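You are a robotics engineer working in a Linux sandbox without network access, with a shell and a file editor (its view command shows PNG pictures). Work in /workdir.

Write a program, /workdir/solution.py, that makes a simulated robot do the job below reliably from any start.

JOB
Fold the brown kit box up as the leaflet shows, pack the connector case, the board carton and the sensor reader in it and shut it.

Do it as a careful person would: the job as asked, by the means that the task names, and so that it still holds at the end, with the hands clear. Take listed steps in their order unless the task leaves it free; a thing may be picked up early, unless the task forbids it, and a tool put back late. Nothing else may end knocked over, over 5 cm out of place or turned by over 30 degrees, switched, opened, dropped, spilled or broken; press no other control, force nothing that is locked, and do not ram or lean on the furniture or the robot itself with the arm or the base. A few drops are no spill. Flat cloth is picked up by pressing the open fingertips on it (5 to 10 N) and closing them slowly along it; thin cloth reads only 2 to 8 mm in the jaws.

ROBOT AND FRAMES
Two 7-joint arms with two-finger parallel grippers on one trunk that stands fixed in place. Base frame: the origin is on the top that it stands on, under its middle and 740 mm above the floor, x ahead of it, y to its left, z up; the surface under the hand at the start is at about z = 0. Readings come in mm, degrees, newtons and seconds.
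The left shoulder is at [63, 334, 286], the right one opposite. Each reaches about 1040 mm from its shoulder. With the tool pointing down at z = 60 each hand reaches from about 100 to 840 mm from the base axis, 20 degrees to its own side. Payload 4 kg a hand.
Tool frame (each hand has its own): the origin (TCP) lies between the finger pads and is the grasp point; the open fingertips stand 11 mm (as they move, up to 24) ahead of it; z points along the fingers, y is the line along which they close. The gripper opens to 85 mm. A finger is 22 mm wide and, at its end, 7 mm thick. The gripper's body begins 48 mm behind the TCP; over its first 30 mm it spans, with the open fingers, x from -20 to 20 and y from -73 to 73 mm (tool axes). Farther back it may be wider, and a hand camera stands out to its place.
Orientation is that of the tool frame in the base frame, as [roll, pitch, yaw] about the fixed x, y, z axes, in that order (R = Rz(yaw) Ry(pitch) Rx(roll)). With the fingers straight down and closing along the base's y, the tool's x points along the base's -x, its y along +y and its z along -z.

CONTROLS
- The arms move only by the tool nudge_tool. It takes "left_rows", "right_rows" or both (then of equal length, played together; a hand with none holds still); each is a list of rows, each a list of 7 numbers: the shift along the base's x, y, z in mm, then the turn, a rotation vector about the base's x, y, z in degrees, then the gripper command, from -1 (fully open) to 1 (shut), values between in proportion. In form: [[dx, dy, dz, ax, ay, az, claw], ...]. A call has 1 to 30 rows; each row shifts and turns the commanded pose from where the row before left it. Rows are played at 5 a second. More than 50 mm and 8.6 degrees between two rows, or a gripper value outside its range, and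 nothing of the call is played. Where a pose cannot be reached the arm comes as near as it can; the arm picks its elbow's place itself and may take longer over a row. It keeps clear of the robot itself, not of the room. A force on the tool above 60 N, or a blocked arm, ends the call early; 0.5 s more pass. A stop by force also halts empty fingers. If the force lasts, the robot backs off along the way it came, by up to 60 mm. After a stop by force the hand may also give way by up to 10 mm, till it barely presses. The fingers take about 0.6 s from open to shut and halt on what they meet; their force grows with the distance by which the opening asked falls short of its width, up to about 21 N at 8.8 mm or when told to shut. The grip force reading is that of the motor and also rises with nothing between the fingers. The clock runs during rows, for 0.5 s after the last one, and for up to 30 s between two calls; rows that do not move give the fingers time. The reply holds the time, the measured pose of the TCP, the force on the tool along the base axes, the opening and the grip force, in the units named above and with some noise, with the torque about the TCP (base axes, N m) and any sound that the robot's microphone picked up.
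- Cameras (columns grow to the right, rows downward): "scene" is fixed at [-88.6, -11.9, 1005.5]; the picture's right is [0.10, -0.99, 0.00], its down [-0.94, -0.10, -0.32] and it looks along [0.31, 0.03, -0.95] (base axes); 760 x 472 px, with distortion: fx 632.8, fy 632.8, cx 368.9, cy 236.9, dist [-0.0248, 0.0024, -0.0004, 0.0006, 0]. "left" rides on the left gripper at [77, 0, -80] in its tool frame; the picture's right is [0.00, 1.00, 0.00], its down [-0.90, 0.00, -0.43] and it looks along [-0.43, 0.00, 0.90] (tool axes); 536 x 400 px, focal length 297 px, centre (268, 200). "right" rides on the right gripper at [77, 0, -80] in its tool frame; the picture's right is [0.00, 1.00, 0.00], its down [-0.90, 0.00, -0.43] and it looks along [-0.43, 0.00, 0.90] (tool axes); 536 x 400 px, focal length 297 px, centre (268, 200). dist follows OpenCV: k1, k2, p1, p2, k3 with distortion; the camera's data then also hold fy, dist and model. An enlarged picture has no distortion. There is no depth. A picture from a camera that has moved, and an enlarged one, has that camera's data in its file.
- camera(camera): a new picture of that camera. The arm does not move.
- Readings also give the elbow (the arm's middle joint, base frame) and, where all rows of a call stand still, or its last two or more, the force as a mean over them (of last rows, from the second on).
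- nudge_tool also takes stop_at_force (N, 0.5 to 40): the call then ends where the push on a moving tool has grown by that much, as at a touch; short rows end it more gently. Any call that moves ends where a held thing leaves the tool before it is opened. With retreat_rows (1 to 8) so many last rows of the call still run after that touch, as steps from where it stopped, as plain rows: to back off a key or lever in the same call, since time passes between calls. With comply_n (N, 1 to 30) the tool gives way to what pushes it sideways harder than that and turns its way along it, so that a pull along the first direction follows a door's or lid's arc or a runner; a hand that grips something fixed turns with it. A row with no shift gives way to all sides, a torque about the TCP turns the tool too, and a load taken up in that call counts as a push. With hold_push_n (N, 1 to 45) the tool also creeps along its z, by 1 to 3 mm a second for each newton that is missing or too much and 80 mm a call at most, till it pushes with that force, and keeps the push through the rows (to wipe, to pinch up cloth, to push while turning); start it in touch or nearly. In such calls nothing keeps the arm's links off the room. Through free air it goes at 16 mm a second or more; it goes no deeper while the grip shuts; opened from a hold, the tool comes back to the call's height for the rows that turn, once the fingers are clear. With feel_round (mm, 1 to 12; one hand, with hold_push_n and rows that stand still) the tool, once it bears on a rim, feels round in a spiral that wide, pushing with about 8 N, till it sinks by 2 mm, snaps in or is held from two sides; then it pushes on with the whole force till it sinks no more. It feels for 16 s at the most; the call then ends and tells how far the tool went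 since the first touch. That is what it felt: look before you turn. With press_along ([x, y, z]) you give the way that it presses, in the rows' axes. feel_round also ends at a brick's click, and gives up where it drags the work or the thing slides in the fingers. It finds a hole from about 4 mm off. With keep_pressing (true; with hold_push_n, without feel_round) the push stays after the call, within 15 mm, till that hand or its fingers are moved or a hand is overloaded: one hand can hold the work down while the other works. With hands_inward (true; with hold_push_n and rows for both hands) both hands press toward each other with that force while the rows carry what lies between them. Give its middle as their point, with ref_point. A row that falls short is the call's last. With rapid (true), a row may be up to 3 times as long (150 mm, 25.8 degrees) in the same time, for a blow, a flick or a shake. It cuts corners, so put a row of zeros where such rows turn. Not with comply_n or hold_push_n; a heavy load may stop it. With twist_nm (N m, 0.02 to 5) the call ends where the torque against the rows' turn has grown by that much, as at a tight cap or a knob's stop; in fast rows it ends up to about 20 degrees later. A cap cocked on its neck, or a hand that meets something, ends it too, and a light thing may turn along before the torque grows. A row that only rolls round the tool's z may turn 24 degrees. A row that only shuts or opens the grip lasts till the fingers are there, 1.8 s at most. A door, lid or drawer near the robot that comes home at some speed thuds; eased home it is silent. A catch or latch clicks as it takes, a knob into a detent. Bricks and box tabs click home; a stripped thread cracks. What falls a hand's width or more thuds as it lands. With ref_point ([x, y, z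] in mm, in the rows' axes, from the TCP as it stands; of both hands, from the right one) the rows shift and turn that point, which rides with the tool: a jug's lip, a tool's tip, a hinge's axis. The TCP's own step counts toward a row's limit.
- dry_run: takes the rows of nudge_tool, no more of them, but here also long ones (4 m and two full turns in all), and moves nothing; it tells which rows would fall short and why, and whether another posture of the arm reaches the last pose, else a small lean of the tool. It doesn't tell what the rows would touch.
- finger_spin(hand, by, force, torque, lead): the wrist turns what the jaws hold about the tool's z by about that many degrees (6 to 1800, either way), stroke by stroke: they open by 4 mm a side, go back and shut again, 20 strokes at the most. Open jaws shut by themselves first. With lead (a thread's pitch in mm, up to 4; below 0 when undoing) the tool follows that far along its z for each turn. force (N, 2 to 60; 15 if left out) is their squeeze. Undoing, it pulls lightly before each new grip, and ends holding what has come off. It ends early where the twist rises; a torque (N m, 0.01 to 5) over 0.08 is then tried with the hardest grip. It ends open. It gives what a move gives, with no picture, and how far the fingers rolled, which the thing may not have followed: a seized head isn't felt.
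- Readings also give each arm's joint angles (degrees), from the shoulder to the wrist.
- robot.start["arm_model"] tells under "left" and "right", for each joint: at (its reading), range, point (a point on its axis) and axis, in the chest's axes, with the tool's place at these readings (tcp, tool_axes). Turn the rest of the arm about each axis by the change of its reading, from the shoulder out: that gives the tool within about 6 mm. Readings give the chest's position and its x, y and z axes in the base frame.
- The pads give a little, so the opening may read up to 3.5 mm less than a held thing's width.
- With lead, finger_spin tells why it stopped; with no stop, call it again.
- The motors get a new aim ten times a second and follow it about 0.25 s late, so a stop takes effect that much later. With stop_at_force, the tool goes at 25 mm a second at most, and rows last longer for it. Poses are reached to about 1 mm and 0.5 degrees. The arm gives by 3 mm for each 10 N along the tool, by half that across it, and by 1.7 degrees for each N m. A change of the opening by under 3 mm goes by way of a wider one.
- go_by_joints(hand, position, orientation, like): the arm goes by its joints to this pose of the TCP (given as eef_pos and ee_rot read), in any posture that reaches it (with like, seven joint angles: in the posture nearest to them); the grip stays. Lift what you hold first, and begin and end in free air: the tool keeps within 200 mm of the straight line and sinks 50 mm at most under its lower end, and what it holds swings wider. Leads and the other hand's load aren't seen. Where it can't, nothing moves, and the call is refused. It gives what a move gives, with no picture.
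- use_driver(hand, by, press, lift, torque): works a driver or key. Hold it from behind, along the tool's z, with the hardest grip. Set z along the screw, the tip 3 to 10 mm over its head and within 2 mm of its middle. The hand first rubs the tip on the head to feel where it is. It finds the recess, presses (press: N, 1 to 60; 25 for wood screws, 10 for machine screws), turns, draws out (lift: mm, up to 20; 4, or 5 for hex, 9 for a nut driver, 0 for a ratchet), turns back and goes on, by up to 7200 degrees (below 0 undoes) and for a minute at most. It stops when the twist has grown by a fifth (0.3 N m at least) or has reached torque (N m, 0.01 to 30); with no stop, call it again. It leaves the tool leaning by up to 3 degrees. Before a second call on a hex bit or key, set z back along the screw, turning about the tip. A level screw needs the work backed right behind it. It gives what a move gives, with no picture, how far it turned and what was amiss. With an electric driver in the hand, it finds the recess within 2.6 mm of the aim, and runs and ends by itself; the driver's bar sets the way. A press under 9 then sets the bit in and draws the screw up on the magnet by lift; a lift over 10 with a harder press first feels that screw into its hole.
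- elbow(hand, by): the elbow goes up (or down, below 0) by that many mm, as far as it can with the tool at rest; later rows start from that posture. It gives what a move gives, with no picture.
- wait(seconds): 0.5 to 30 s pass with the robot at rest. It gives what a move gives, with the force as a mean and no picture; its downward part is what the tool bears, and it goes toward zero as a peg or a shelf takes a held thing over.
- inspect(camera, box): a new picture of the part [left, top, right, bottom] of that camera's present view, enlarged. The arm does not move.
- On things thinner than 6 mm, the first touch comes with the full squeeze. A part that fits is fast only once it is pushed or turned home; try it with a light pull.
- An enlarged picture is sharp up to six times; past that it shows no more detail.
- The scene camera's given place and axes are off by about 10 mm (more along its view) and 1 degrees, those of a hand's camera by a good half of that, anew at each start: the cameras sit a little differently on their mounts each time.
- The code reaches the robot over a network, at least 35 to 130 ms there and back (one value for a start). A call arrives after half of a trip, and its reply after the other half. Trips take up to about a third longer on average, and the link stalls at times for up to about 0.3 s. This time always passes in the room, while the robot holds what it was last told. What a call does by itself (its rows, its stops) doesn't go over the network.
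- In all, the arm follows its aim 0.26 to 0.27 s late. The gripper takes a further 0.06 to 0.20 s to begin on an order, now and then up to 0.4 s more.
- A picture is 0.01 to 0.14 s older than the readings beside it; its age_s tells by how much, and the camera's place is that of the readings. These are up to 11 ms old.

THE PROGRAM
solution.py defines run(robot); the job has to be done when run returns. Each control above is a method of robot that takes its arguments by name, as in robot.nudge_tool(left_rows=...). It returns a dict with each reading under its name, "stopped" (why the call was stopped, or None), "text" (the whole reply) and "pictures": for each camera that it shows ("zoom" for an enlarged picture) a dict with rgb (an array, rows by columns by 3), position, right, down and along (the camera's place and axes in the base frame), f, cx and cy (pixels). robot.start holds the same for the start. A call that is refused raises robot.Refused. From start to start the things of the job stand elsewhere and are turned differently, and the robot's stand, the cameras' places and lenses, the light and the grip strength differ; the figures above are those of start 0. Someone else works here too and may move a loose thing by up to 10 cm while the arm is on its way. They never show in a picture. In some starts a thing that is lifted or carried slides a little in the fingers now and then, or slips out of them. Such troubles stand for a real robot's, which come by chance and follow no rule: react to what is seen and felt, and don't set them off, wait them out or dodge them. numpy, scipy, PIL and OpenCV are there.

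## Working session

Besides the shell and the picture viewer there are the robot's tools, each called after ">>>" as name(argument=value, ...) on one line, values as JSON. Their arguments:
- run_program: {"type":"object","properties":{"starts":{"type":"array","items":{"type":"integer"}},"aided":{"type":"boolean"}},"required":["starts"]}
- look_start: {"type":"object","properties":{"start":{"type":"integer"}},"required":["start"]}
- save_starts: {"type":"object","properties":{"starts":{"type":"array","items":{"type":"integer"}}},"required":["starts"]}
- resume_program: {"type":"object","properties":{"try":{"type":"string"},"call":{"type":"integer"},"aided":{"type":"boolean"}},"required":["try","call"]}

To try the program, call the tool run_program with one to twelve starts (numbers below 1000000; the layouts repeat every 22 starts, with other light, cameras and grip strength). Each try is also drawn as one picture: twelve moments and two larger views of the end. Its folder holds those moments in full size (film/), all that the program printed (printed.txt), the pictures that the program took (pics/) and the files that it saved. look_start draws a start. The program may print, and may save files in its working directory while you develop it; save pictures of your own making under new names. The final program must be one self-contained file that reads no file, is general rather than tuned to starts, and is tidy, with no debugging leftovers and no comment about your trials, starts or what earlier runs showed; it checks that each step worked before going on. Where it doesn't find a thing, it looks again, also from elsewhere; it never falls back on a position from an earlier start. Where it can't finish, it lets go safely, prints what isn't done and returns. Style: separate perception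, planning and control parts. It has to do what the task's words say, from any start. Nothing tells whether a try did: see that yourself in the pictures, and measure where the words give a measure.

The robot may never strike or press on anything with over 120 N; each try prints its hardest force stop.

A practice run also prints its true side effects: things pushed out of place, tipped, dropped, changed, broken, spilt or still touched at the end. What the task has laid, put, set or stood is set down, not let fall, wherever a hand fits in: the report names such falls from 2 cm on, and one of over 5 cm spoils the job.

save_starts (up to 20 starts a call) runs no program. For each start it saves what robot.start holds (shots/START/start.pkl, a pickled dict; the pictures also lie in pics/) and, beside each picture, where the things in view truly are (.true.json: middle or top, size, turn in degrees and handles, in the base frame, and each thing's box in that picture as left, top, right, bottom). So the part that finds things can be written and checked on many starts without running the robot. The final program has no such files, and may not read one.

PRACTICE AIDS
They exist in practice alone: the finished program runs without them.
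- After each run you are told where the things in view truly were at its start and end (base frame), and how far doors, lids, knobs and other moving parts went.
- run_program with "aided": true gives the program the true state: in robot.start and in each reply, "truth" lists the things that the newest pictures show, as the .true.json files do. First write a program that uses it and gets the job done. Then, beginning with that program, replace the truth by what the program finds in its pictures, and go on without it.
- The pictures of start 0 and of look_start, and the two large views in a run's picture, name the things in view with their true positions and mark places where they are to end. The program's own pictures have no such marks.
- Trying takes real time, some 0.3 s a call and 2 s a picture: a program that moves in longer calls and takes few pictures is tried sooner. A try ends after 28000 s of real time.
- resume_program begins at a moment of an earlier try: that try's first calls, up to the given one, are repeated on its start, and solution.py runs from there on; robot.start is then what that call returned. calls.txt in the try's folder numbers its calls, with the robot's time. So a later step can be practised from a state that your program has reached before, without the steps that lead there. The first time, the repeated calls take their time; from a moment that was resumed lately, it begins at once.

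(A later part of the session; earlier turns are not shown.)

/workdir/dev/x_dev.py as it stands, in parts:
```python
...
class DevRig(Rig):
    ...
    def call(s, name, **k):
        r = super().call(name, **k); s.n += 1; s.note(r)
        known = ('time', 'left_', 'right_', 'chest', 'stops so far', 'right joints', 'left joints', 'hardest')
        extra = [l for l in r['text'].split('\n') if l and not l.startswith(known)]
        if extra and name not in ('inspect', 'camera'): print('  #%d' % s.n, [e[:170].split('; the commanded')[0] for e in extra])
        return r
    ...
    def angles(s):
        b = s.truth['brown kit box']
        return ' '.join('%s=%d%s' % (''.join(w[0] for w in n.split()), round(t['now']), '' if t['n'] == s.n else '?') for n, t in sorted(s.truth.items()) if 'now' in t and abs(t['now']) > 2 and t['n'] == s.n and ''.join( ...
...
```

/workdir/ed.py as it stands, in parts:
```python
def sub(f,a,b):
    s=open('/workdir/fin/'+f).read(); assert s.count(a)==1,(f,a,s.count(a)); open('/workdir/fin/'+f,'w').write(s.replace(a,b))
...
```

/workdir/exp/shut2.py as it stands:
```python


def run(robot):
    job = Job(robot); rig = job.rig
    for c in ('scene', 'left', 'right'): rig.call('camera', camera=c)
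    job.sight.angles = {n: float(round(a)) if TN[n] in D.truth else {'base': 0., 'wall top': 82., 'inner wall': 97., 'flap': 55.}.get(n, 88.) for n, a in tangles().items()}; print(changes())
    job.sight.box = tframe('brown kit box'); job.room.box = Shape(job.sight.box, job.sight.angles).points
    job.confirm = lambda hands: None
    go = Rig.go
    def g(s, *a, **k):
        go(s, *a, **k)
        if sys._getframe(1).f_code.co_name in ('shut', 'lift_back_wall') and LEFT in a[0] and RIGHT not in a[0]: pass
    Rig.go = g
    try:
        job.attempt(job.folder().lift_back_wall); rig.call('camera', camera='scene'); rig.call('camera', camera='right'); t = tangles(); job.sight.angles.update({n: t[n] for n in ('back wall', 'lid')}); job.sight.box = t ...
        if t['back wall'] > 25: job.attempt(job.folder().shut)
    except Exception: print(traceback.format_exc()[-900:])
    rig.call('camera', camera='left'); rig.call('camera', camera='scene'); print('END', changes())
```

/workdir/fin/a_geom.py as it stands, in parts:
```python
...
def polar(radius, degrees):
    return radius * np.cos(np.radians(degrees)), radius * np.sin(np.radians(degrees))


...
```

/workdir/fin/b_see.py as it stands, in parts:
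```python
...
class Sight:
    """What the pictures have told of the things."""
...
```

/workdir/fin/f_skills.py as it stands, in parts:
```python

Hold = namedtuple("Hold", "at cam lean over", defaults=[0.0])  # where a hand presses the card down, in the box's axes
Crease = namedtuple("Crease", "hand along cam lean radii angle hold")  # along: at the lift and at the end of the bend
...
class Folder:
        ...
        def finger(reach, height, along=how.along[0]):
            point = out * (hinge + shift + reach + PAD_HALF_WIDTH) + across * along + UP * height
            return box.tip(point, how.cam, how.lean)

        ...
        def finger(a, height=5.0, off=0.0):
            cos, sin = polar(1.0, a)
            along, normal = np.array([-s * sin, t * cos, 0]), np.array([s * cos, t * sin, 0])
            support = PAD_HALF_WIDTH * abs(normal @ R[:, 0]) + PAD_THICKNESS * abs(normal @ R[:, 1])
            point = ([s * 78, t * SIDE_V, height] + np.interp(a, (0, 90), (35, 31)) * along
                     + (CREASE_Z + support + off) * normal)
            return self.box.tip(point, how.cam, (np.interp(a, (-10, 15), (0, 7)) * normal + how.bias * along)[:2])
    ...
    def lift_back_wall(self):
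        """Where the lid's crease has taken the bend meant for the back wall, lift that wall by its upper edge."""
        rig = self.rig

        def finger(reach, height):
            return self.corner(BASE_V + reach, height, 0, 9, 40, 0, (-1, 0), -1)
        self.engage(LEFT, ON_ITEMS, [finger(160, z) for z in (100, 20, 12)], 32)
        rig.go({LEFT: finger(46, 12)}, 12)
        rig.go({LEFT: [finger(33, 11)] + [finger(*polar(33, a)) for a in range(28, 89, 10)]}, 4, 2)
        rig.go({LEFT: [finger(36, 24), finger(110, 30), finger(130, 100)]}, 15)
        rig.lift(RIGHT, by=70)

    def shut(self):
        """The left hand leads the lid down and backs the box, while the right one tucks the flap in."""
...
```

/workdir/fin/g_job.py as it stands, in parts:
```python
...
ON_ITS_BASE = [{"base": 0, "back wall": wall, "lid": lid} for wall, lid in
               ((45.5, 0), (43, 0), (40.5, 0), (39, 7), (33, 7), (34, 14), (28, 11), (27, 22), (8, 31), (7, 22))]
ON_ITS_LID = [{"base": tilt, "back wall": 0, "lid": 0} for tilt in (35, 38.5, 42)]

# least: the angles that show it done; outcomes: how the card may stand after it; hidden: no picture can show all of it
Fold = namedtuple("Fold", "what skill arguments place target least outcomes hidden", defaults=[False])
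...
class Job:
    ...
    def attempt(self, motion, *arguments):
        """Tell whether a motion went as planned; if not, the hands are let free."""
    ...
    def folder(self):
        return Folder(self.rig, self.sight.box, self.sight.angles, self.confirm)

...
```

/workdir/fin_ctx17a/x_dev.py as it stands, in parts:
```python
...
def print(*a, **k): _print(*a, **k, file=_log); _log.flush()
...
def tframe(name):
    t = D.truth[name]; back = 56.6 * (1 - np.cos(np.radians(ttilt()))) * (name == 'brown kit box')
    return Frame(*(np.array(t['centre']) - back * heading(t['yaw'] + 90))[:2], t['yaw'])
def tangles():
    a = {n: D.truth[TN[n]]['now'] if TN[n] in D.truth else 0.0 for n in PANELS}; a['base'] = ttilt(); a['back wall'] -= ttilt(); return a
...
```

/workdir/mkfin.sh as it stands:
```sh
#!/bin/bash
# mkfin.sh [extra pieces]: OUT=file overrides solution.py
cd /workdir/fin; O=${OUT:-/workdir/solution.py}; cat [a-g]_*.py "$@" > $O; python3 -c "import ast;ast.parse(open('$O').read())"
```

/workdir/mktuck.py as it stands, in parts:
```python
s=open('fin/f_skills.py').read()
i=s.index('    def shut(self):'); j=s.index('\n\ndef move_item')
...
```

>>> resume_program(try="110_start198", call=575, aided=true)

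```text
start 198: the program ran to its end; ended at 1367 s after 19 calls; force stops 0; side effects: none; picture: runs/112_start198/film.png
truly, at the start (base frame, mm): brown kit box middle [152.0, -25.0, 2.0], turned -60.0 degrees; connector case middle [272.0, 316.0, 9.0], turned -127.0 degrees; brown kit box inside top [154.0, -24.0, 3.0], turned -60.0 degrees; board carton middle [183.0, 201.0, 9.0], turned 22.0 degrees; sensor reader middle [236.0, -201.0, 9.0], turned -159.0 degrees; box leaflet middle [518.0, -38.0, 133.0], turned -89.0 degrees; brown kit box right lid wing middle [325.0, -24.0, 2.0], turned to 0.0 degrees (shut 90.0, open 0.0); brown kit box right back ear middle [266.0, -70.0, 2.0], turned to 0.0 degrees (shut 90.0, open 0.0); brown kit box lid middle [280.0, 49.0, 2.0], turned to -0.0 degrees (shut 90.0, open 0.0); brown kit box lid flap middle [337.0, 82.0, 2.0], turned to 0.0 degrees (shut 90.0, open 0.0); brown kit box right side middle [201.0, -108.0, 2.0], turned to 0.0 degrees (shut 90.0, open 0.0); brown kit box back wall middle [218.0, 13.0, 2.0], turned to -0.0 degrees (shut 90.0, open 0.0); brown kit box left lid wing middle [239.0, 124.0, 2.0], turned to 0.0 degrees (shut 90.0, open 0.0); brown kit box right front ear middle [134.0, -147.0, 2.0], turned to -0.0 degrees (shut 90.0, open 0.0); brown kit box left back ear middle [170.0, 96.0, 2.0], turned to 0.0 degrees (shut 90.0, open 0.0); brown kit box front wall middle [86.0, -64.0, 2.0], turned to -0.0 degrees (shut 90.0, open 0.0)
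truly, at the end (base frame, mm): brown kit box middle [242.0, -52.0, 2.0], turned 0.0 degrees; connector case middle [202.0, -49.0, 12.0], turned 1.0 degrees; brown kit box inside top [242.0, -51.0, 3.0], turned 0.0 degrees; board carton middle [275.0, -50.0, 12.0], turned 0.0 degrees; sensor reader middle [236.0, -46.0, 12.0], turned 180.0 degrees; brown kit box lid flap middle [241.0, 66.0, 134.0], turned to 52.5 degrees (shut 90.0, open 0.0); brown kit box lid middle [241.0, 55.0, 73.0], turned to 30.1 degrees (shut 90.0, open 0.0); brown kit box left lid wing middle [169.0, 42.0, 81.0], turned to 86.2 degrees (shut 90.0, open 0.0); brown kit box right lid wing middle [314.0, 43.0, 81.0], turned to 89.3 degrees (shut 90.0, open 0.0); brown kit box wall top middle [243.0, -106.0, 41.0], turned to 83.7 degrees (shut 90.0, open 0.0); brown kit box inner wall middle [243.0, -102.0, 22.0], turned to 95.2 degrees (shut 90.0, open 0.0); brown kit box front wall middle [243.0, -109.0, 21.0], turned to 89.2 degrees (shut 90.0, open 0.0); brown kit box left back ear middle [187.0, 3.0, 22.0], turned to 82.8 degrees (shut 90.0, open 0.0); brown kit box right back ear middle [297.0, 4.0, 21.0], turned to 83.2 degrees (shut 90.0, open 0.0); brown kit box left side middle [165.0, -53.0, 21.0], turned to 88.3 degrees (shut 90.0, open 0.0); brown kit box right side middle [319.0, -52.0, 21.0], turned to 88.6 degrees (shut 90.0, open 0.0)
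truly, parts that move: brown kit box right lid wing turns from 90 (shut) to 0 (open) degrees: 0 at the start, 0 to 89.3 on the way, 89.3 at the end; brown kit box right back ear turns from 90 (shut) to 0 (open) degrees: 0 at the start, 0 to 88.8 on the way, 83.2 at the end; brown kit box lid turns from 90 (shut) to 0 (open) degrees: -0 at the start, -0 to 60.3 on the way, 30.1 at the end; brown kit box lid flap turns from 90 (shut) to 0 (open) degrees: 0 at the start, 0 to 55.6 on the way, 52.5 at the end; brown kit box right side turns from 90 (shut) to 0 (open) degrees: 0 at the start, 0 to 89.1 on the way, 88.6 at the end; brown kit box back wall turns from 90 (shut) to 0 (open) degrees: -0 at the start, -0 to 83.3 on the way, 37.8 at the end; brown kit box left lid wing turns from 90 (shut) to 0 (open) degrees: 0 at the start, 0 to 86.2 on the way, 86.2 at the end; brown kit box right front ear turns from 90 (shut) to 0 (open) degrees: -0 at the start, -0 to 89.5 on the way, 89.5 at the end
```

```bash
cd /workdir && ./mkfin.sh; cat runs/112*/log.txt | cut -c1-170; cat /tmp/bow.txt /tmp/dry.txt; awk 'length>120' solution.py
```

```text
FW=89 WT=90 IW=89 BW=7 L=22 F=56 fw=89 fbe=81 ffe=90 nw=86 nbe=76 box=(242 -52 2 y0) conn=(202 -49 12 y1) boar=(275 -50 12 y0) sens=(236 -45 12 y180)
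> lift_back_wall #3 t1334 real 3
  #4 t1338 engage:1395 J fs=89 ns=89
  #5 t1344 engage:1395 J 
  #6 t1345 g:2138 l F0 0 0 w0 z91.9 r F1 0 1 w0 z75.0 
  ! lift_back_wall g:2138 12.5 r-lamp | 0 lj4
  #7 t1346 g:2138 l F0 -1 0 w0 z12.8 r F0 0 1 w0 z29.3 
  ! lift_back_wall g:2138 4.5 r-lamp | 0 lj4
  #8 t1348 g:2138 l F0 0 0 w0 z1.3 r F-2 -1 33 w0 z21.8 box=(242 -52 1 y0) conn=(202 -49 11 y1) boar=(275 -50 11 y0) sens=(236 -44 11 y180)
  #9 t1350 engage:1403 r F-2 -1 31 w0 z21.8 
  ! lift_back_wall g:2138 54 l-leaf | -1 lj4
  #10 t1352 g:2138 l F0 1 0 w0 z2.0 r F-1 -1 32 w0 z21.8 BW=18 L=60
  #11 t1357 g:2138 l F2 5 5 w0 z23.9 r F-1 -2 31 w0 z21.8 WT=84 IW=95 BW=83 L=16 fbe=89 ns=88 nbe=89
  ! lift_back_wall g:2138 42 l-r 11 5 | 0 lj4
  #12 t1360 g:2138 l F-1 0 -1 w0 z91.1 r F-1 -1 31 w0 z21.8 BW=38 L=30 F=52 fbe=83 nbe=83
  #13 t1362 g:2138 r F0 0 0 w0 z81.3 box=(242 -52 2 y0) conn=(202 -49 12 y1) boar=(275 -50 12 y0) sens=(236 -46 12 y180)
> shut #15 t1362 real 55
  #16 t1363 g:2138 l F0 1 0 w0 z161.5 r F1 -1 0 w0 z100.3 
A motion failed: no free way for the hands
  #17 t1367 g:2138 r F0 0 0 w0 z160.7 
END 
198 347 (5,26) n221 s0.83 (2,30) n216 s0.81 (8,22) n211 s0.81 (11,14) n192 s0.74 (8,18) n190 s0.73 [237.9 -50.1]
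198 424 (5,26) n202 s0.77 (2,30) n198 s0.76 (8,22) n195 s0.75 (11,18) n192 s0.75 (5,30) n187 s0.73 [238.4 -49.9]
198 543 (5,22) n149 s0.78 (8,18) n149 s0.78 (2,26) n147 s0.77 (11,14) n135 s0.70 (2,30) n121 s0.62 [235.7 -46.7]
198 611 (5,22) n178 s0.80 (8,18) n178 s0.79 (2,30) n175 s0.81 (8,14) n181 s0.78 (5,26) n175 s0.80 [241.8 -51.7]
198 630 (5,26) n335 s0.92 (2,26) n314 s0.89 (8,22) n318 s0.88 (2,30) n303 s0.87 (11,18) n306 s0.85 [243.  -51.4]
198 650 (17,46) n239 s0.85 (14,46) n235 s0.83 (17,42) n235 s0.83 (17,38) n235 s0.83 (17,34) n234 s0.82 [245.4 -51. ]
201 351 (5,30) n206 s0.75 (2,34) n204 s0.74 (8,26) n201 s0.74 (8,22) n194 s0.70 (11,18) n189 s0.69 [238.7 -48.6]
201 453 (11,14) n186 s0.78 (5,26) n180 s0.76 (8,18) n181 s0.76 (2,30) n166 s0.71 (8,22) n154 s0.66 [237.8 -46.4]
201 541 (8,22) n289 s0.90 (11,18) n284 s0.89 (5,22) n280 s0.87 (2,26) n274 s0.85 (5,26) n267 s0.84 [241.6 -51. ]
201 572 (11,30) n38 s0.14 (17,46) n36 s0.14 (2,34) n37 s0.14 (14,22) n37 s0.14 (8,34) n37 s0.14 [241.9 -63.7]
203 361 (2,30) n246 s0.86 (5,26) n244 s0.86 (11,18) n231 s0.82 (8,22) n223 s0.79 (14,14) n205 s0.72 [238.2 -49.6]
203 403 (8,26) n228 s0.93 (5,30) n225 s0.92 (11,22) n223 s0.91 (2,34) n207 s0.85 (14,18) n182 s0.73 [240.2 -47.4]
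203 520 (2,30) n206 s0.80 (5,26) n199 s0.79 (11,14) n194 s0.76 (8,18) n189 s0.74 (8,22) n180 s0.71 [239.1 -43.8]
203 652 (2,30) n288 s0.87 (5,26) n282 s0.85 (8,26) n275 s0.83 (5,30) n269 s0.82 (11,22) n269 s0.82 [243.7 -50.8]
203 685 (17,46) n36 s0.14 (14,46) n36 s0.14 (8,46) n35 s0.13 (14,42) n35 s0.13 (14,34) n36 s0.13 [248.9 -52.3]
===== 5;! go attempt:1838 -5.5 r-lamp | 26 lj7;L 90 0 0 48.0 0 z18 n4 285 93 > 322 278;L 180 20 0 70.0 0 z33 n5 64 165 > 322 355;L -90 0 0 32.0 0 z58 n7 322 355 > 198 -49;L 90 0 0 48.0 0 z58 n7 322 278 > 274 -49;R 0 0 0 66.0 15 z58 n4 311 -263 > 232 -46;OK;END #459 t817
== 16;L -90 9 0 48.0 0 z18 n4 242 431 > 322 278;L 0 27 0 70.0 0 z18 n4 192 318 > 322 355;R 0 9 0 66.0 15 z33 n5 191 -109 > 325 -245;L 90 0 0 32.0 0 z58 n7 322 355 > 198 -49;L -90 0 0 48.0 0 z58 n7 322 278 > 274 -49;R 0 9 0 66.0 15 z58 n4 325 -245 > 232 -46;OK;END #474 t856
```

```bash
cd /workdir && python3 - <<'EOF'
from ed import *
sub('f_skills.py','height, 0, 9, 40, 0, (-1, 0), -1)','height, 0, 14, 40, 0, (-1, 0), -1)')
sub('f_skills.py','[finger(33, 11)] + [finger(*polar(33, a)) for a in range(28, 89, 10)]','[finger(*polar(33, a)) for a in np.linspace(21, 93, 8)]')
sub('g_job.py','(27, 22), (8, 31), (7, 22))','(27, 22), (6, 29), (7, 22))')
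sub('f_skills.py','''Hold = namedtuple("Hold", "at cam lean over", defaults=[0.0])  # where a hand presses the card down, in the box's axes''','''Hold = namedtuple("Hold", "at cam lean over", defaults=[0.0])  # where, and how high over the card, a hand presses down''')
sub('g_job.py','# least: the angles that show it done;','# least: angles or sums that show it done;')
sub('g_job.py','hidden: no picture can show all of it','hidden: no picture shows it all')
s=open('exp/shut2.py').read(); i=s.index('    try:\n'); j=s.index('    except Exception')
s=s[:i]+'''    def fb(s, *a):
        rig.call('camera', camera='right'); t = tangles(); s.angles.update({n: t[n] for n in ('back wall', 'lid')}); s.box = tframe('brown kit box'); return True
    Sight.follow_box = fb; Sight.follow_items = lambda s, v: []; job.views = lambda h: []; job.clear = lambda: None
    job.fold = lambda f: job.attempt(job.folder().shut)
    try: job.shut()
'''+s[j:]
open('exp/shut2.py','w').write(s.replace("rig.call('camera', camera='left'); rig.call('camera', camera='scene'); print('END'","print('END'").replace("('scene', 'left', 'right')","('left', 'right')"))
EOF
./mkfin.sh x_dev.py ../exp/shut2.py
```

```text
(no output)
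```

>>> resume_program(try="110_start198", call=575, aided=true)

```text
start 198: the program ran to its end; ended at 1412 s after 42 calls; force stops 0; side effects: none; picture: runs/113_start198/film.png
truly, at the start (base frame, mm): brown kit box middle [152.0, -25.0, 2.0], turned -60.0 degrees; connector case middle [272.0, 316.0, 9.0], turned -127.0 degrees; brown kit box inside top [154.0, -24.0, 3.0], turned -60.0 degrees; board carton middle [183.0, 201.0, 9.0], turned 22.0 degrees; sensor reader middle [236.0, -201.0, 9.0], turned -159.0 degrees; box leaflet middle [518.0, -38.0, 133.0], turned -89.0 degrees; brown kit box right lid wing middle [325.0, -24.0, 2.0], turned to 0.0 degrees (shut 90.0, open 0.0); brown kit box right back ear middle [266.0, -70.0, 2.0], turned to 0.0 degrees (shut 90.0, open 0.0); brown kit box lid middle [280.0, 49.0, 2.0], turned to -0.0 degrees (shut 90.0, open 0.0); brown kit box lid flap middle [337.0, 82.0, 2.0], turned to 0.0 degrees (shut 90.0, open 0.0); brown kit box right side middle [201.0, -108.0, 2.0], turned to 0.0 degrees (shut 90.0, open 0.0); brown kit box back wall middle [218.0, 13.0, 2.0], turned to -0.0 degrees (shut 90.0, open 0.0); brown kit box left lid wing middle [239.0, 124.0, 2.0], turned to 0.0 degrees (shut 90.0, open 0.0); brown kit box right front ear middle [134.0, -147.0, 2.0], turned to -0.0 degrees (shut 90.0, open 0.0); brown kit box left back ear middle [170.0, 96.0, 2.0], turned to 0.0 degrees (shut 90.0, open 0.0); brown kit box front wall middle [86.0, -64.0, 2.0], turned to -0.0 degrees (shut 90.0, open 0.0)
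truly, at the end (base frame, mm): brown kit box middle [242.0, -53.0, 2.0], turned 0.0 degrees; connector case middle [201.0, -50.0, 12.0], turned 0.0 degrees; brown kit box inside top [242.0, -51.0, 3.0], turned 0.0 degrees; board carton middle [274.0, -51.0, 12.0], turned -1.0 degrees; sensor reader middle [235.0, -46.0, 12.0], turned 179.0 degrees; brown kit box lid middle [242.0, -46.0, 43.0], turned to 91.1 degrees (shut 90.0, open 0.0); brown kit box wall top middle [242.0, -107.0, 41.0], turned to 83.1 degrees (shut 90.0, open 0.0); brown kit box lid flap middle [242.0, -98.0, 30.0], turned to 87.6 degrees (shut 90.0, open 0.0); brown kit box back wall middle [242.0, 5.0, 21.0], turned to 86.5 degrees (shut 90.0, open 0.0); brown kit box inner wall middle [242.0, -103.0, 22.0], turned to 95.8 degrees (shut 90.0, open 0.0); brown kit box front wall middle [242.0, -110.0, 21.0], turned to 89.2 degrees (shut 90.0, open 0.0); brown kit box right back ear middle [296.0, 1.0, 21.0], turned to 89.2 degrees (shut 90.0, open 0.0); brown kit box left back ear middle [187.0, 0.0, 21.0], turned to 89.1 degrees (shut 90.0, open 0.0); brown kit box right front ear middle [295.0, -106.0, 22.0], turned to 89.5 degrees (shut 90.0, open 0.0); brown kit box right lid wing middle [314.0, -49.0, 29.0], turned to 88.4 degrees (shut 90.0, open 0.0); brown kit box left lid wing middle [169.0, -49.0, 29.0], turned to 86.7 degrees (shut 90.0, open 0.0)
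truly, parts that move: brown kit box right lid wing turns from 90 (shut) to 0 (open) degrees: 0 at the start, 0 to 89.3 on the way, 88.4 at the end; brown kit box right back ear turns from 90 (shut) to 0 (open) degrees: 0 at the start, 0 to 89.4 on the way, 89.2 at the end; brown kit box lid turns from 90 (shut) to 0 (open) degrees: -0 at the start, -0 to 91.1 on the way, 91.1 at the end; brown kit box lid flap turns from 90 (shut) to 0 (open) degrees: 0 at the start, 0 to 97.2 on the way, 87.6 at the end; brown kit box right side turns from 90 (shut) to 0 (open) degrees: 0 at the start, 0 to 89.1 on the way, 88.6 at the end; brown kit box back wall turns from 90 (shut) to 0 (open) degrees: -0 at the start, -0 to 89.2 on the way, 86.5 at the end; brown kit box left lid wing turns from 90 (shut) to 0 (open) degrees: 0 at the start, 0 to 86.7 on the way, 86.7 at the end; brown kit box right front ear turns from 90 (shut) to 0 (open) degrees: -0 at the start, -0 to 90.4 on the way, 89.5 at the end
```

```bash
cd /workdir && ./mkfin.sh; cat runs/113*/log.txt | cut -c1-150; awk 'length>120' solution.py; grep -c "truth\|pickle" solution.py; grep -n "^def route" -A42 fin/c_arm.py fin/d_plan.py | cut -d- -f3- ; grep -n "^def flying_height" -A10 fin/c_arm.py
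```

```text
FW=89 WT=90 IW=89 BW=7 L=22 F=56 fw=89 fbe=81 ffe=90 nw=86 nbe=76 box=(242 -52 2 y0) conn=(202 -49 12 y1) boar=(275 -50 12 y0) sens=(236 -45 12 y180)
> lift_back_wall #2 t1334 real 2
  #3 t1338 engage:1395 J fs=89 ns=89
  #4 t1344 engage:1395 J 
  #5 t1345 g:2138 l F-1 0 0 w0 z92.5 r F0 0 0 w0 z74.6 
  #6 t1347 g:2138 l F1 0 0 w0 z12.8 r F0 0 0 w0 z29.5 
  #7 t1348 g:2138 l F0 0 -1 w0 z2.3 r F-2 -2 34 w0 z21.6 box=(242 -52 1 y0) conn=(202 -49 11 y1) boar=(275 -50 11 y0) sens=(236 -45 11 y180)
  #8 t1350 engage:1403 r F-3 -2 32 w0 z21.6 
  #9 t1352 g:2138 l F-1 1 0 w0 z2.7 r F-2 -2 32 w0 z21.6 BW=18 L=60
  #10 t1357 g:2138 l F1 5 5 w0 z24.3 r F-2 -3 32 w0 z21.6 WT=83 IW=96 BW=88 L=10 fbe=89 ns=88 nbe=89
  #11 t1360 g:2138 l F-1 0 -1 w0 z91.7 r F-2 -2 31 w0 z21.6 BW=40 L=28 F=50 fbe=84 nbe=83
  #12 t1362 g:2138 r F0 -1 -1 w0 z81.5 box=(242 -52 2 y0) conn=(202 -49 12 y1) boar=(275 -50 12 y0) sens=(236 -46 12 y180)
  #13 t1363 g:2138 l F0 0 0 w0 z170.3 r F1 -1 0 w0 z172.2 
  #14 t1367 attempt:1838 J 
  #15 t1369 attempt:1838 J 
  #16 t1370 g:2138 l F1 0 0 w0 z155.8 r F0 0 0 w0 z155.5 
> shut #17 t1370 real 70
  #18 t1371 g:2138 l F0 0 0 w0 z164.3 r F0 -1 0 w0 z155.8 
  #19 t1375 shut:1705 J 
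  #20 t1379 shut:1705 J 
  #21 t1380 g:2138 l F0 0 0 w62 z99.9 r F1 0 0 w0 z63.8 
  #22 t1382 g:2138 l F0 0 0 w62 z21.1 r F-1 0 0 w0 z48.4 
  #23 t1383 g:2138 r F-3 -2 15 w0 z40.1 
  #24 t1384 shut:1709 r F-3 -2 24 w0 z39.9 FW=90 BW=39
  #25 t1388 g:2138 l F0 1 0 w63 z68.6 r F-2 -3 26 w0 z39.6 BW=64 L=43 fbe=87 nbe=87 box=(243 -52 2 y1)
  #26 t1391 g:2138 l F0 1 0 w63 z52.0 r F-2 -1 26 w0 z39.5 BW=89 L=54 fbe=89 nbe=89
  #27 t1392 g:2138 r F1 0 0 w0 z44.3 FW=89 L=53
  #28 t1395 g:2138 r F0 0 -1 w0 z95.0 L=54 F=54
  #29 t1396 g:2138 l F0 0 0 w63 z52.1 r F0 -1 1 w0 z92.6 F=56
  #30 t1397 g:2138 l F1 0 0 w62 z50.0 r F-1 0 0 w0 z81.8 BW=86 L=62 F=63 box=(243 -52 2 y0)
  #31 t1398 g:2138 l F0 1 0 w62 z49.4 r F0 -2 2 w0 z72.7 L=66 F=78
  #32 t1399 g:2138 l F0 3 1 w62 z46.5 r F1 -4 2 w0 z62.9 BW=84 L=73 F=86
  #33 t1400 g:2138 l F0 3 1 w63 z45.1 r F1 -5 2 w0 z53.0 L=78 F=96
  #34 t1402 g:2138 l F0 2 1 w63 z42.7 r F0 -5 0 w0 z44.7 BW=85 L=82 F=97 boar=(275 -49 12 y0) sens=(236 -45 12 y180)
  #35 t1403 g:2138 l F0 5 3 w63 z40.5 r F0 -3 1 w0 z44.2 BW=86 L=85 F=90 box=(242 -49 2 y0) conn=(202 -46 12 y1) boar=(275 -47 12 y0) sens=(236 -43 12
  #36 t1404 g:2138 r F0 0 0 w0 z44.6 box=(242 -52 2 y0) conn=(202 -49 12 y0) boar=(275 -50 12 y0) sens=(236 -45 12 y180)
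  #37 t1405 g:2138 l F1 -1 0 w62 z38.9 L=90 F=88 fw=88 nw=87 box=(242 -53 2 y0) conn=(201 -49 12 y0) boar=(274 -51 12 y-1) sens=(235 -46 12 y179) stop
  #38 t1406 g:2138 l F-1 0 2 w62 z36.4 L=91 conn=(201 -50 12 y0)
  #39 t1408 g:2138 r F0 1 0 w0 z64.2 
  #40 t1409 g:2138 l F-1 1 2 w62 z36.1 r F-1 0 3 w0 z44.1 
  #41 t1411 g:2138 l F0 0 0 w62 z86.4 r F0 0 4 w0 z44.1 
  #42 t1412 g:2138 r F0 0 0 w0 z89.9 
END 
0
fin/c_arm.py:198:def route(room, q, starts, goals, widths, heights, spare):
    """Joint moves (hand, pose, angles), one arm at a time, that take the hands to their goals with room to spare."""
    arms, stops, detours, sweeps = room.arms, {}, {}, {}
    for hand in HANDS:
        stops[hand, "start"] = starts[hand], q[hand]
        detours[hand] = [[]]
        goal = goals.get(hand, starts[hand])
        stops[hand, "goal"] = goal, room.posture(hand, goal, spare) if hand in goals else q[hand]
        for k, (x, y) in enumerate(TURNING_PLACES):
            place = np.array([x, y if hand == LEFT else -y, heights[hand] + 50])
            for name, pose in (("out", starts[hand]), ("in", goal)):
                via = Pose(place, tool_axes(cam_and_lean(pose.R)[0], arms[hand].ease(place)), pose.w)
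                stops[hand, (name, k)] = via, room.posture(hand, via)
            detours[hand] += [[("out", k)], [("in", k)], [("out", k), ("in", k)]]

    def sweep(hand, a, b):
        if (hand, a, b) not in sweeps:
            qa, qb = stops[hand, a][1], stops[hand, b][1]
            if qa is None or qb is None or arms[hand].slack(qb) < 1 and b != "goal":
                sweeps[hand, a, b] = -np.inf, []
            else:
                count = int(np.abs((qb - qa) * [1, 1, 1, 1, 0.5, 0.7, 0.3]).max() / 4) + 2
                bodies = [arms[hand].spheres(angles, widths[hand]) for angles in np.linspace(qa, qb, count)]
                lowest = min((body[:, 2] - body[:, 3]).min() for body in bodies[1:])
                margins = [room.clearance(hand, body) for body in bodies]
                while a == "start" and len(margins) > 2 and margins[0] < margins[1] < margins[2]:
                    del margins[0]  # drawing away from something does no harm, however near it is
                sweeps[hand, a, b] = min(*margins[1:], lowest - heights[hand] + 30), bodies
        return sweeps[hand, a, b]

    plans = []
    for first in goals:
        second = other(first)
        for a, b in itertools.product(detours[first], detours[second] if second in goals else [[]]):
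            a = [(first, name) for name in a + ["goal"]]
            b = [(second, name) for name in b + ["goal"]] if second in goals else []
            plans += [a + b] + ([a[:-1] + b + a[-1:]] if len(a) > 1 and b else [])
    best = -np.inf, None
    for plan in sorted(plans, key=len):
        at, score = {hand: "start" for hand in HANDS}, np.inf
        for hand, name in plan:
            own, bodies = sweep(hand, at[hand], name)
            score = min(score, own)
191:def flying_height(points, hand, *poses):
192-    """For the fingertips to pass over these points anywhere from the hand's own side to the poses."""
193-    side = 1 if hand == LEFT else -1
194-    inmost = min([60.0] + [side * pose.p[1] for pose in poses]) - 70
195-    return points[side * points[:, 1] > inmost, 2].max(initial=43.0) + 15
196-
197-
198-def route(room, q, starts, goals, widths, heights, spare):
199-    """Joint moves (hand, pose, angles), one arm at a time, that take the hands to their goals with room to spare."""
200-    arms, stops, detours, sweeps = room.arms, {}, {}, {}
201-    for hand in HANDS:
```

```bash
cd /workdir && mkdir -p fin_ctx17b && cp fin/*.py fin_ctx17b/ && ./mkfin.sh && python3 -c "import solution"
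```

```text
(no output)
```

>>> run_program(starts=[210,211,212,213,214,215,216,217,218,219])

```text
start 210: the program ran to its end; ended at 956 s after 496 calls; force stops 0; side effects: none; picture: runs/114_start210/film.png
truly, at the start (base frame, mm): brown kit box middle [131.0, 4.0, 2.0], turned -83.0 degrees; connector case middle [276.0, 326.0, 9.0], turned -15.0 degrees; brown kit box inside top [133.0, 4.0, 3.0], turned -83.0 degrees; board carton middle [158.0, 235.0, 9.0], turned -81.0 degrees; box leaflet middle [493.0, 21.0, 133.0], turned -96.0 degrees; brown kit box lid flap middle [343.0, 31.0, 2.0], turned to 0.0 degrees (shut 90.0, open 0.0); brown kit box lid middle [277.0, 23.0, 2.0], turned to -0.0 degrees (shut 90.0, open 0.0); brown kit box right lid wing middle [290.0, -62.0, 2.0], turned to 0.0 degrees (shut 90.0, open 0.0); brown kit box left lid wing middle [268.0, 108.0, 2.0], turned to 0.0 degrees (shut 90.0, open 0.0); brown kit box back wall middle [207.0, 14.0, 2.0], turned to -0.0 degrees (shut 90.0, open 0.0); brown kit box left back ear middle [194.0, 109.0, 2.0], turned to 0.0 degrees (shut 90.0, open 0.0); brown kit box right side middle [143.0, -91.0, 2.0], turned to 0.0 degrees (shut 90.0, open 0.0); brown kit box left side middle [119.0, 100.0, 2.0], turned to 0.0 degrees (shut 90.0, open 0.0); brown kit box front wall middle [55.0, -6.0, 2.0], turned to -0.0 degrees (shut 90.0, open 0.0); brown kit box right front ear middle [66.0, -101.0, 2.0], turned to -0.0 degrees (shut 90.0, open 0.0); brown kit box wall top middle [33.0, -8.0, 2.0], turned to -0.0 degrees (shut 90.0, open 0.0)
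truly, at the end (base frame, mm): brown kit box middle [238.0, -52.0, 2.0], turned -1.0 degrees; brown kit box inside top [238.0, -51.0, 3.0], turned -1.0 degrees; brown kit box wall top middle [237.0, -106.0, 41.0], turned to 90.0 degrees (shut 90.0, open 0.0); brown kit box lid flap middle [237.0, -97.0, 30.0], turned to 87.7 degrees (shut 90.0, open 0.0); brown kit box back wall middle [239.0, 6.0, 21.0], turned to 86.4 degrees (shut 90.0, open 0.0); brown kit box front wall middle [237.0, -109.0, 21.0], turned to 89.2 degrees (shut 90.0, open 0.0); brown kit box inner wall middle [237.0, -102.0, 21.0], turned to 89.0 degrees (shut 90.0, open 0.0); brown kit box lid middle [238.0, -45.0, 43.0], turned to 90.9 degrees (shut 90.0, open 0.0); brown kit box right front ear middle [289.0, -107.0, 21.0], turned to 89.5 degrees (shut 90.0, open 0.0); brown kit box right back ear middle [293.0, 0.0, 21.0], turned to 89.2 degrees (shut 90.0, open 0.0); brown kit box left lid wing middle [165.0, -46.0, 29.0], turned to 86.9 degrees (shut 90.0, open 0.0); brown kit box right lid wing middle [310.0, -49.0, 29.0], turned to 88.6 degrees (shut 90.0, open 0.0); brown kit box left side middle [161.0, -51.0, 21.0], turned to 89.0 degrees (shut 90.0, open 0.0); brown kit box right side middle [314.0, -54.0, 21.0], turned to 89.3 degrees (shut 90.0, open 0.0); box leaflet middle [493.0, 21.0, 133.0], turned -96.0 degrees
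truly, parts that move: brown kit box lid flap turns from 90 (shut) to 0 (open) degrees: 0 at the start, 0 to 106.9 on the way, 87.7 at the end; brown kit box lid turns from 90 (shut) to 0 (open) degrees: -0 at the start, -0.1 to 90.9 on the way, 90.9 at the end; brown kit box right lid wing turns from 90 (shut) to 0 (open) degrees: 0 at the start, 0 to 165.9 on the way, 88.6 at the end; brown kit box left lid wing turns from 90 (shut) to 0 (open) degrees: 0 at the start, -0.1 to 163.5 on the way, 86.9 at the end; brown kit box back wall turns from 90 (shut) to 0 (open) degrees: -0 at the start, -0.2 to 90.7 on the way, 86.4 at the end; brown kit box left back ear turns from 90 (shut) to 0 (open) degrees: 0 at the start, -76.4 to 155.6 on the way, 89.2 at the end; brown kit box right side turns from 90 (shut) to 0 (open) degrees: 0 at the start, 0 to 160.7 on the way, 89.3 at the end; brown kit box left side turns from 90 (shut) to 0 (open) degrees: 0 at the start, 0 to 160.1 on the way, 89 at the end
A motion failed: the edge slipped off the finger
The box is folded, packed and shut.

start 211: the program ran to its end; ended at 1015 s after 502 calls; force stops 0; side effects: none; picture: runs/114_start211/film.png
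truly, at the start (base frame, mm): brown kit box middle [138.0, -8.0, 2.0], turned -108.0 degrees; connector case middle [306.0, 97.0, 9.0], turned 104.0 degrees; brown kit box inside top [139.0, -9.0, 3.0], turned -108.0 degrees; board carton middle [308.0, 235.0, 9.0], turned -98.0 degrees; sensor reader middle [199.0, -285.0, 9.0], turned -37.0 degrees; box leaflet middle [491.0, -30.0, 133.0], turned -90.0 degrees; brown kit box right lid wing middle [253.0, -137.0, 2.0], turned to 0.0 degrees (shut 90.0, open 0.0); brown kit box lid flap middle [341.0, -76.0, 2.0], turned to 0.0 degrees (shut 90.0, open 0.0); brown kit box lid middle [277.0, -55.0, 2.0], turned to -0.0 degrees (shut 90.0, open 0.0); brown kit box right back ear middle [179.0, -123.0, 2.0], turned to 0.0 degrees (shut 90.0, open 0.0); brown kit box back wall middle [210.0, -32.0, 2.0], turned to -0.0 degrees (shut 90.0, open 0.0); brown kit box left lid wing middle [307.0, 26.0, 2.0], turned to 0.0 degrees (shut 90.0, open 0.0); brown kit box left back ear middle [240.0, 59.0, 2.0], turned to 0.0 degrees (shut 90.0, open 0.0); brown kit box right side middle [107.0, -100.0, 2.0], turned to 0.0 degrees (shut 90.0, open 0.0); brown kit box left side middle [168.0, 83.0, 2.0], turned to 0.0 degrees (shut 90.0, open 0.0)
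truly, at the end (base frame, mm): brown kit box inside top [238.0, -45.0, 3.0], turned 1.0 degrees; brown kit box wall top middle [240.0, -101.0, 40.0], turned to 92.6 degrees (shut 90.0, open 0.0); brown kit box lid flap middle [240.0, -92.0, 30.0], turned to 87.5 degrees (shut 90.0, open 0.0); brown kit box back wall middle [237.0, 11.0, 21.0], turned to 86.4 degrees (shut 90.0, open 0.0); brown kit box front wall middle [240.0, -104.0, 21.0], turned to 89.2 degrees (shut 90.0, open 0.0); brown kit box inner wall middle [240.0, -97.0, 21.0], turned to 86.3 degrees (shut 90.0, open 0.0); brown kit box lid middle [238.0, -40.0, 43.0], turned to 91.1 degrees (shut 90.0, open 0.0); brown kit box right back ear middle [292.0, 8.0, 21.0], turned to 89.2 degrees (shut 90.0, open 0.0); brown kit box right front ear middle [292.0, -99.0, 21.0], turned to 89.5 degrees (shut 90.0, open 0.0); brown kit box left back ear middle [183.0, 5.0, 21.0], turned to 89.2 degrees (shut 90.0, open 0.0); brown kit box right lid wing middle [311.0, -41.0, 29.0], turned to 87.1 degrees (shut 90.0, open 0.0); brown kit box left lid wing middle [166.0, -44.0, 29.0], turned to 87.0 degrees (shut 90.0, open 0.0); brown kit box right side middle [315.0, -45.0, 21.0], turned to 89.3 degrees (shut 90.0, open 0.0); brown kit box left side middle [162.0, -49.0, 21.0], turned to 89.3 degrees (shut 90.0, open 0.0); box leaflet middle [491.0, -30.0, 133.0], turned -90.0 degrees
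truly, parts that move: brown kit box right lid wing turns from 90 (shut) to 0 (open) degrees: 0 at the start, -0.1 to 164 on the way, 87.1 at the end; brown kit box lid flap turns from 90 (shut) to 0 (open) degrees: 0 at the start, 0 to 106.6 on the way, 87.5 at the end; brown kit box lid turns from 90 (shut) to 0 (open) degrees: -0 at the start, -0 to 91.1 on the way, 91.1 at the end; brown kit box right back ear turns from 90 (shut) to 0 (open) degrees: 0 at the start, -78.2 to 157.7 on the way, 89.2 at the end; brown kit box back wall turns from 90 (shut) to 0 (open) degrees: -0 at the start, -0.2 to 90.7 on the way, 86.4 at the end; brown kit box left lid wing turns from 90 (shut) to 0 (open) degrees: 0 at the start, 0 to 163 on the way, 87 at the end; brown kit box left back ear turns from 90 (shut) to 0 (open) degrees: 0 at the start, -78.1 to 152.9 on the way, 89.2 at the end; brown kit box right side turns from 90 (shut) to 0 (open) degrees: 0 at the start, 0 to 160.7 on the way, 89.3 at the end
A motion failed: the connector case is not where it was
A motion failed: the box is not where it was
A motion failed: the box is not where it was
The box is folded, packed and shut.

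start 212: the program ran to its end; ended at 896 s after 470 calls; force stops 0; side effects: none; picture: runs/114_start212/film.png
truly, at the start (base frame, mm): brown kit box middle [124.0, 28.0, 2.0], turned -92.0 degrees; connector case middle [286.0, 216.0, 9.0], turned -98.0 degrees; brown kit box inside top [125.0, 28.0, 3.0], turned -92.0 degrees; board carton middle [139.0, 225.0, 9.0], turned 130.0 degrees; sensor reader middle [204.0, -179.0, 9.0], turned 123.0 degrees; box leaflet middle [485.0, 51.0, 133.0], turned -88.0 degrees; brown kit box lid flap middle [337.0, 20.0, 2.0], turned to 0.0 degrees (shut 90.0, open 0.0); brown kit box lid middle [271.0, 23.0, 2.0], turned to -0.0 degrees (shut 90.0, open 0.0); brown kit box right lid wing middle [270.0, -64.0, 2.0], turned to 0.0 degrees (shut 90.0, open 0.0); brown kit box left lid wing middle [277.0, 108.0, 2.0], turned to 0.0 degrees (shut 90.0, open 0.0); brown kit box back wall middle [200.0, 25.0, 2.0], turned to -0.0 degrees (shut 90.0, open 0.0); brown kit box right back ear middle [195.0, -70.0, 2.0], turned to 0.0 degrees (shut 90.0, open 0.0); brown kit box left back ear middle [203.0, 121.0, 2.0], turned to 0.0 degrees (shut 90.0, open 0.0); brown kit box right side middle [120.0, -68.0, 2.0], turned to 0.0 degrees (shut 90.0, open 0.0); brown kit box left side middle [127.0, 124.0, 2.0], turned to 0.0 degrees (shut 90.0, open 0.0)
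truly, at the end (base frame, mm): brown kit box middle [236.0, -54.0, 2.0], turned -1.0 degrees; brown kit box inside top [236.0, -52.0, 3.0], turned -1.0 degrees; brown kit box wall top middle [235.0, -107.0, 41.0], turned to 89.9 degrees (shut 90.0, open 0.0); brown kit box lid flap middle [235.0, -99.0, 30.0], turned to 87.6 degrees (shut 90.0, open 0.0); brown kit box front wall middle [235.0, -110.0, 21.0], turned to 89.2 degrees (shut 90.0, open 0.0); brown kit box back wall middle [237.0, 4.0, 21.0], turned to 86.4 degrees (shut 90.0, open 0.0); brown kit box inner wall middle [235.0, -103.0, 21.0], turned to 89.1 degrees (shut 90.0, open 0.0); brown kit box lid middle [236.0, -46.0, 43.0], turned to 90.9 degrees (shut 90.0, open 0.0); brown kit box right front ear middle [288.0, -108.0, 21.0], turned to 89.5 degrees (shut 90.0, open 0.0); brown kit box right back ear middle [291.0, -1.0, 21.0], turned to 89.2 degrees (shut 90.0, open 0.0); brown kit box left lid wing middle [164.0, -48.0, 29.0], turned to 87.8 degrees (shut 90.0, open 0.0); brown kit box right lid wing middle [309.0, -50.0, 29.0], turned to 88.1 degrees (shut 90.0, open 0.0); brown kit box right side middle [313.0, -55.0, 21.0], turned to 89.0 degrees (shut 90.0, open 0.0); brown kit box left side middle [159.0, -52.0, 21.0], turned to 89.0 degrees (shut 90.0, open 0.0); box leaflet middle [485.0, 51.0, 133.0], turned -88.0 degrees
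truly, parts that move: brown kit box lid flap turns from 90 (shut) to 0 (open) degrees: 0 at the start, 0 to 106.3 on the way, 87.6 at the end; brown kit box lid turns from 90 (shut) to 0 (open) degrees: -0 at the start, -0.1 to 91 on the way, 90.9 at the end; brown kit box right lid wing turns from 90 (shut) to 0 (open) degrees: 0 at the start, 0 to 164.9 on the way, 88.1 at the end; brown kit box left lid wing turns from 90 (shut) to 0 (open) degrees: 0 at the start, 0 to 164.2 on the way, 87.8 at the end; brown kit box back wall turns from 90 (shut) to 0 (open) degrees: -0 at the start, -0.2 to 90.7 on the way, 86.4 at the end; brown kit box right back ear turns from 90 (shut) to 0 (open) degrees: 0 at the start, -76.9 to 156.4 on the way, 89.2 at the end; brown kit box left back ear turns from 90 (shut) to 0 (open) degrees: 0 at the start, -77.6 to 155 on the way, 89.2 at the end; brown kit box right side turns from 90 (shut) to 0 (open) degrees: 0 at the start, 0 to 160.5 on the way, 89 at the end
The box is folded, packed and shut.

start 213: the program ran to its end; ended at 952 s after 479 calls; force stops 0; side effects: none; picture: runs/114_start213/film.png
truly, at the start (base frame, mm): brown kit box middle [168.0, -56.0, 2.0], turned -78.0 degrees; connector case middle [160.0, 123.0, 9.0], turned 104.0 degrees; brown kit box inside top [169.0, -55.0, 3.0], turned -78.0 degrees; board carton middle [306.0, 220.0, 9.0], turned 128.0 degrees; sensor reader middle [304.0, -218.0, 9.0], turned 88.0 degrees; box leaflet middle [492.0, -4.0, 133.0], turned -84.0 degrees; brown kit box right lid wing middle [332.0, -110.0, 2.0], turned to 0.0 degrees (shut 90.0, open 0.0); brown kit box right back ear middle [261.0, -134.0, 2.0], turned to 0.0 degrees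 (shut 90.0, open 0.0); brown kit box left lid wing middle [297.0, 59.0, 2.0], turned to 0.0 degrees (shut 90.0, open 0.0); brown kit box lid middle [312.0, -26.0, 2.0], turned to 0.0 degrees (shut 90.0, open 0.0); brown kit box lid flap middle [377.0, -13.0, 2.0], turned to -0.0 degrees (shut 90.0, open 0.0); brown kit box back wall middle [242.0, -40.0, 2.0], turned to 0.0 degrees (shut 90.0, open 0.0); brown kit box right side middle [187.0, -150.0, 2.0], turned to -0.0 degrees (shut 90.0, open 0.0); brown kit box left back ear middle [222.0, 53.0, 2.0], turned to 0.0 degrees (shut 90.0, open 0.0); brown kit box right front ear middle [111.0, -165.0, 2.0], turned to -0.0 degrees (shut 90.0, open 0.0); brown kit box left side middle [148.0, 39.0, 2.0], turned to -0.0 degrees (shut 90.0, open 0.0)
truly, at the end (base frame, mm): brown kit box middle [239.0, -51.0, 2.0], turned -1.0 degrees; brown kit box inside top [239.0, -49.0, 3.0], turned -1.0 degrees; brown kit box wall top middle [238.0, -105.0, 41.0], turned to 89.5 degrees (shut 90.0, open 0.0); brown kit box lid flap middle [238.0, -96.0, 30.0], turned to 87.6 degrees (shut 90.0, open 0.0); brown kit box back wall middle [240.0, 7.0, 21.0], turned to 86.5 degrees (shut 90.0, open 0.0); brown kit box front wall middle [238.0, -108.0, 21.0], turned to 89.2 degrees (shut 90.0, open 0.0); brown kit box inner wall middle [238.0, -101.0, 21.0], turned to 89.4 degrees (shut 90.0, open 0.0); brown kit box lid middle [239.0, -44.0, 43.0], turned to 91.0 degrees (shut 90.0, open 0.0); brown kit box right front ear middle [290.0, -106.0, 21.0], turned to 89.5 degrees (shut 90.0, open 0.0); brown kit box right back ear middle [295.0, 1.0, 21.0], turned to 89.2 degrees (shut 90.0, open 0.0); brown kit box left lid wing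 middle [167.0, -45.0, 29.0], turned to 88.1 degrees (shut 90.0, open 0.0); brown kit box right lid wing middle [312.0, -49.0, 29.0], turned to 88.3 degrees (shut 90.0, open 0.0); brown kit box left side middle [162.0, -49.0, 21.0], turned to 89.0 degrees (shut 90.0, open 0.0); brown kit box right side middle [316.0, -53.0, 21.0], turned to 89.0 degrees (shut 90.0, open 0.0); box leaflet middle [492.0, -4.0, 133.0], turned -84.0 degrees
truly, parts that move: brown kit box right lid wing turns from 90 (shut) to 0 (open) degrees: 0 at the start, 0 to 165.3 on the way, 88.3 at the end; brown kit box right back ear turns from 90 (shut) to 0 (open) degrees: 0 at the start, -77.7 to 157.3 on the way, 89.2 at the end; brown kit box left lid wing turns from 90 (shut) to 0 (open) degrees: 0 at the start, 0 to 164.6 on the way, 88.1 at the end; brown kit box lid turns from 90 (shut) to 0 (open) degrees: 0 at the start, 0 to 91 on the way, 91 at the end; brown kit box lid flap turns from 90 (shut) to 0 (open) degrees: -0 at the start, -0 to 107.3 on the way, 87.6 at the end; brown kit box back wall turns from 90 (shut) to 0 (open) degrees: 0 at the start, -0.2 to 90.7 on the way, 86.5 at the end; brown kit box right side turns from 90 (shut) to 0 (open) degrees: -0 at the start, -0 to 160.7 on the way, 89 at the end; brown kit box left back ear turns from 90 (shut) to 0 (open) degrees: 0 at the start, -77.4 to 157.3 on the way, 89.2 at the end
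The box is folded, packed and shut.

start 214: the program ran to its end; ended at 1081 s after 514 calls; force stops 0; side effects: none; picture: runs/114_start214/film.png
truly, at the start (base frame, mm): brown kit box middle [94.0, 139.0, 2.0], turned -90.0 degrees; connector case middle [192.0, 318.0, 9.0], turned -4.0 degrees; brown kit box inside top [95.0, 139.0, 3.0], turned -90.0 degrees; board carton middle [242.0, 431.0, 9.0], turned 134.0 degrees; sensor reader middle [191.0, -109.0, 9.0], turned 135.0 degrees; box leaflet middle [490.0, 121.0, 133.0], turned -84.0 degrees; brown kit box right lid wing middle [243.0, 53.0, 2.0], turned to 0.0 degrees (shut 90.0, open 0.0); brown kit box lid flap middle [307.0, 139.0, 2.0], turned to 0.0 degrees (shut 90.0, open 0.0); brown kit box lid middle [241.0, 139.0, 2.0], turned to -0.0 degrees (shut 90.0, open 0.0); brown kit box right back ear middle [169.0, 43.0, 2.0], turned to 0.0 degrees (shut 90.0, open 0.0); hub hood middle [245.0, 825.0, 40.0], turned -90.0 degrees; brown kit box back wall middle [170.0, 139.0, 2.0], turned to -0.0 degrees (shut 90.0, open 0.0); brown kit box left lid wing middle [244.0, 225.0, 2.0], turned to 0.0 degrees (shut 90.0, open 0.0); brown kit box right side middle [93.0, 43.0, 2.0], turned to 0.0 degrees (shut 90.0, open 0.0); brown kit box left back ear middle [170.0, 235.0, 2.0], turned to 0.0 degrees (shut 90.0, open 0.0)
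truly, at the end (base frame, mm): brown kit box middle [238.0, -51.0, 2.0], turned -1.0 degrees; brown kit box inside top [238.0, -49.0, 3.0], turned -1.0 degrees; brown kit box wall top middle [237.0, -105.0, 41.0], turned to 88.5 degrees (shut 90.0, open 0.0); brown kit box lid flap middle [238.0, -96.0, 30.0], turned to 87.6 degrees (shut 90.0, open 0.0); brown kit box front wall middle [237.0, -108.0, 21.0], turned to 89.2 degrees (shut 90.0, open 0.0); brown kit box back wall middle [239.0, 7.0, 21.0], turned to 86.5 degrees (shut 90.0, open 0.0); brown kit box inner wall middle [237.0, -101.0, 22.0], turned to 90.5 degrees (shut 90.0, open 0.0); brown kit box lid middle [238.0, -44.0, 43.0], turned to 91.0 degrees (shut 90.0, open 0.0); brown kit box right front ear middle [290.0, -106.0, 21.0], turned to 89.5 degrees (shut 90.0, open 0.0); brown kit box right back ear middle [294.0, 1.0, 21.0], turned to 89.2 degrees (shut 90.0, open 0.0); brown kit box left lid wing middle [166.0, -45.0, 29.0], turned to 87.0 degrees (shut 90.0, open 0.0); brown kit box right lid wing middle [311.0, -48.0, 29.0], turned to 88.2 degrees (shut 90.0, open 0.0); brown kit box right side middle [315.0, -53.0, 21.0], turned to 88.9 degrees (shut 90.0, open 0.0); brown kit box left side middle [162.0, -50.0, 21.0], turned to 88.9 degrees (shut 90.0, open 0.0); box leaflet middle [493.0, 123.0, 133.0], turned -83.0 degrees
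truly, parts that move: brown kit box right lid wing turns from 90 (shut) to 0 (open) degrees: 0 at the start, 0 to 164.9 on the way, 88.2 at the end; brown kit box lid flap turns from 90 (shut) to 0 (open) degrees: 0 at the start, 0 to 105.6 on the way, 87.6 at the end; brown kit box lid turns from 90 (shut) to 0 (open) degrees: -0 at the start, -0 to 91 on the way, 91 at the end; brown kit box right back ear turns from 90 (shut) to 0 (open) degrees: 0 at the start, -78.1 to 158.9 on the way, 89.2 at the end; brown kit box back wall turns from 90 (shut) to 0 (open) degrees: -0 at the start, -0.2 to 90.7 on the way, 86.5 at the end; brown kit box left lid wing turns from 90 (shut) to 0 (open) degrees: 0 at the start, 0 to 163.5 on the way, 87 at the end; brown kit box right side turns from 90 (shut) to 0 (open) degrees: 0 at the start, 0 to 160.7 on the way, 88.9 at the end; brown kit box left back ear turns from 90 (shut) to 0 (open) degrees: 0 at the start, -78.2 to 153.6 on the way, 89.2 at the end
A motion failed: the sensor reader is not where it was
The box is folded, packed and shut.

start 215: the program ran to its end; ended at 959 s after 488 calls; force stops 0; side effects: none; picture: runs/114_start215/film.png
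truly, at the start (base frame, mm): brown kit box middle [176.0, -1.0, 2.0], turned -98.0 degrees; connector case middle [243.0, 218.0, 9.0], turned -1.0 degrees; brown kit box inside top [178.0, -1.0, 3.0], turned -98.0 degrees; board carton middle [123.0, 188.0, 9.0], turned 168.0 degrees; sensor reader middle [52.0, -188.0, 9.0], turned 93.0 degrees; brown kit box lid flap middle [388.0, -32.0, 2.0], turned to 0.0 degrees (shut 90.0, open 0.0); box leaflet middle [512.0, 126.0, 133.0], turned -89.0 degrees; brown kit box right lid wing middle [312.0, -108.0, 2.0], turned to 0.0 degrees (shut 90.0, open 0.0); brown kit box lid middle [322.0, -22.0, 2.0], turned to -0.0 degrees (shut 90.0, open 0.0); brown kit box left lid wing middle [337.0, 63.0, 2.0], turned to 0.0 degrees (shut 90.0, open 0.0); brown kit box right back ear middle [237.0, -107.0, 2.0], turned to 0.0 degrees (shut 90.0, open 0.0); brown kit box back wall middle [252.0, -12.0, 2.0], turned to -0.0 degrees (shut 90.0, open 0.0); brown kit box left back ear middle [265.0, 83.0, 2.0], turned to 0.0 degrees (shut 90.0, open 0.0); brown kit box right side middle [163.0, -96.0, 2.0], turned to 0.0 degrees (shut 90.0, open 0.0); brown kit box left side middle [190.0, 94.0, 2.0], turned to 0.0 degrees (shut 90.0, open 0.0); brown kit box front wall middle [101.0, 10.0, 2.0], turned to -0.0 degrees (shut 90.0, open 0.0)
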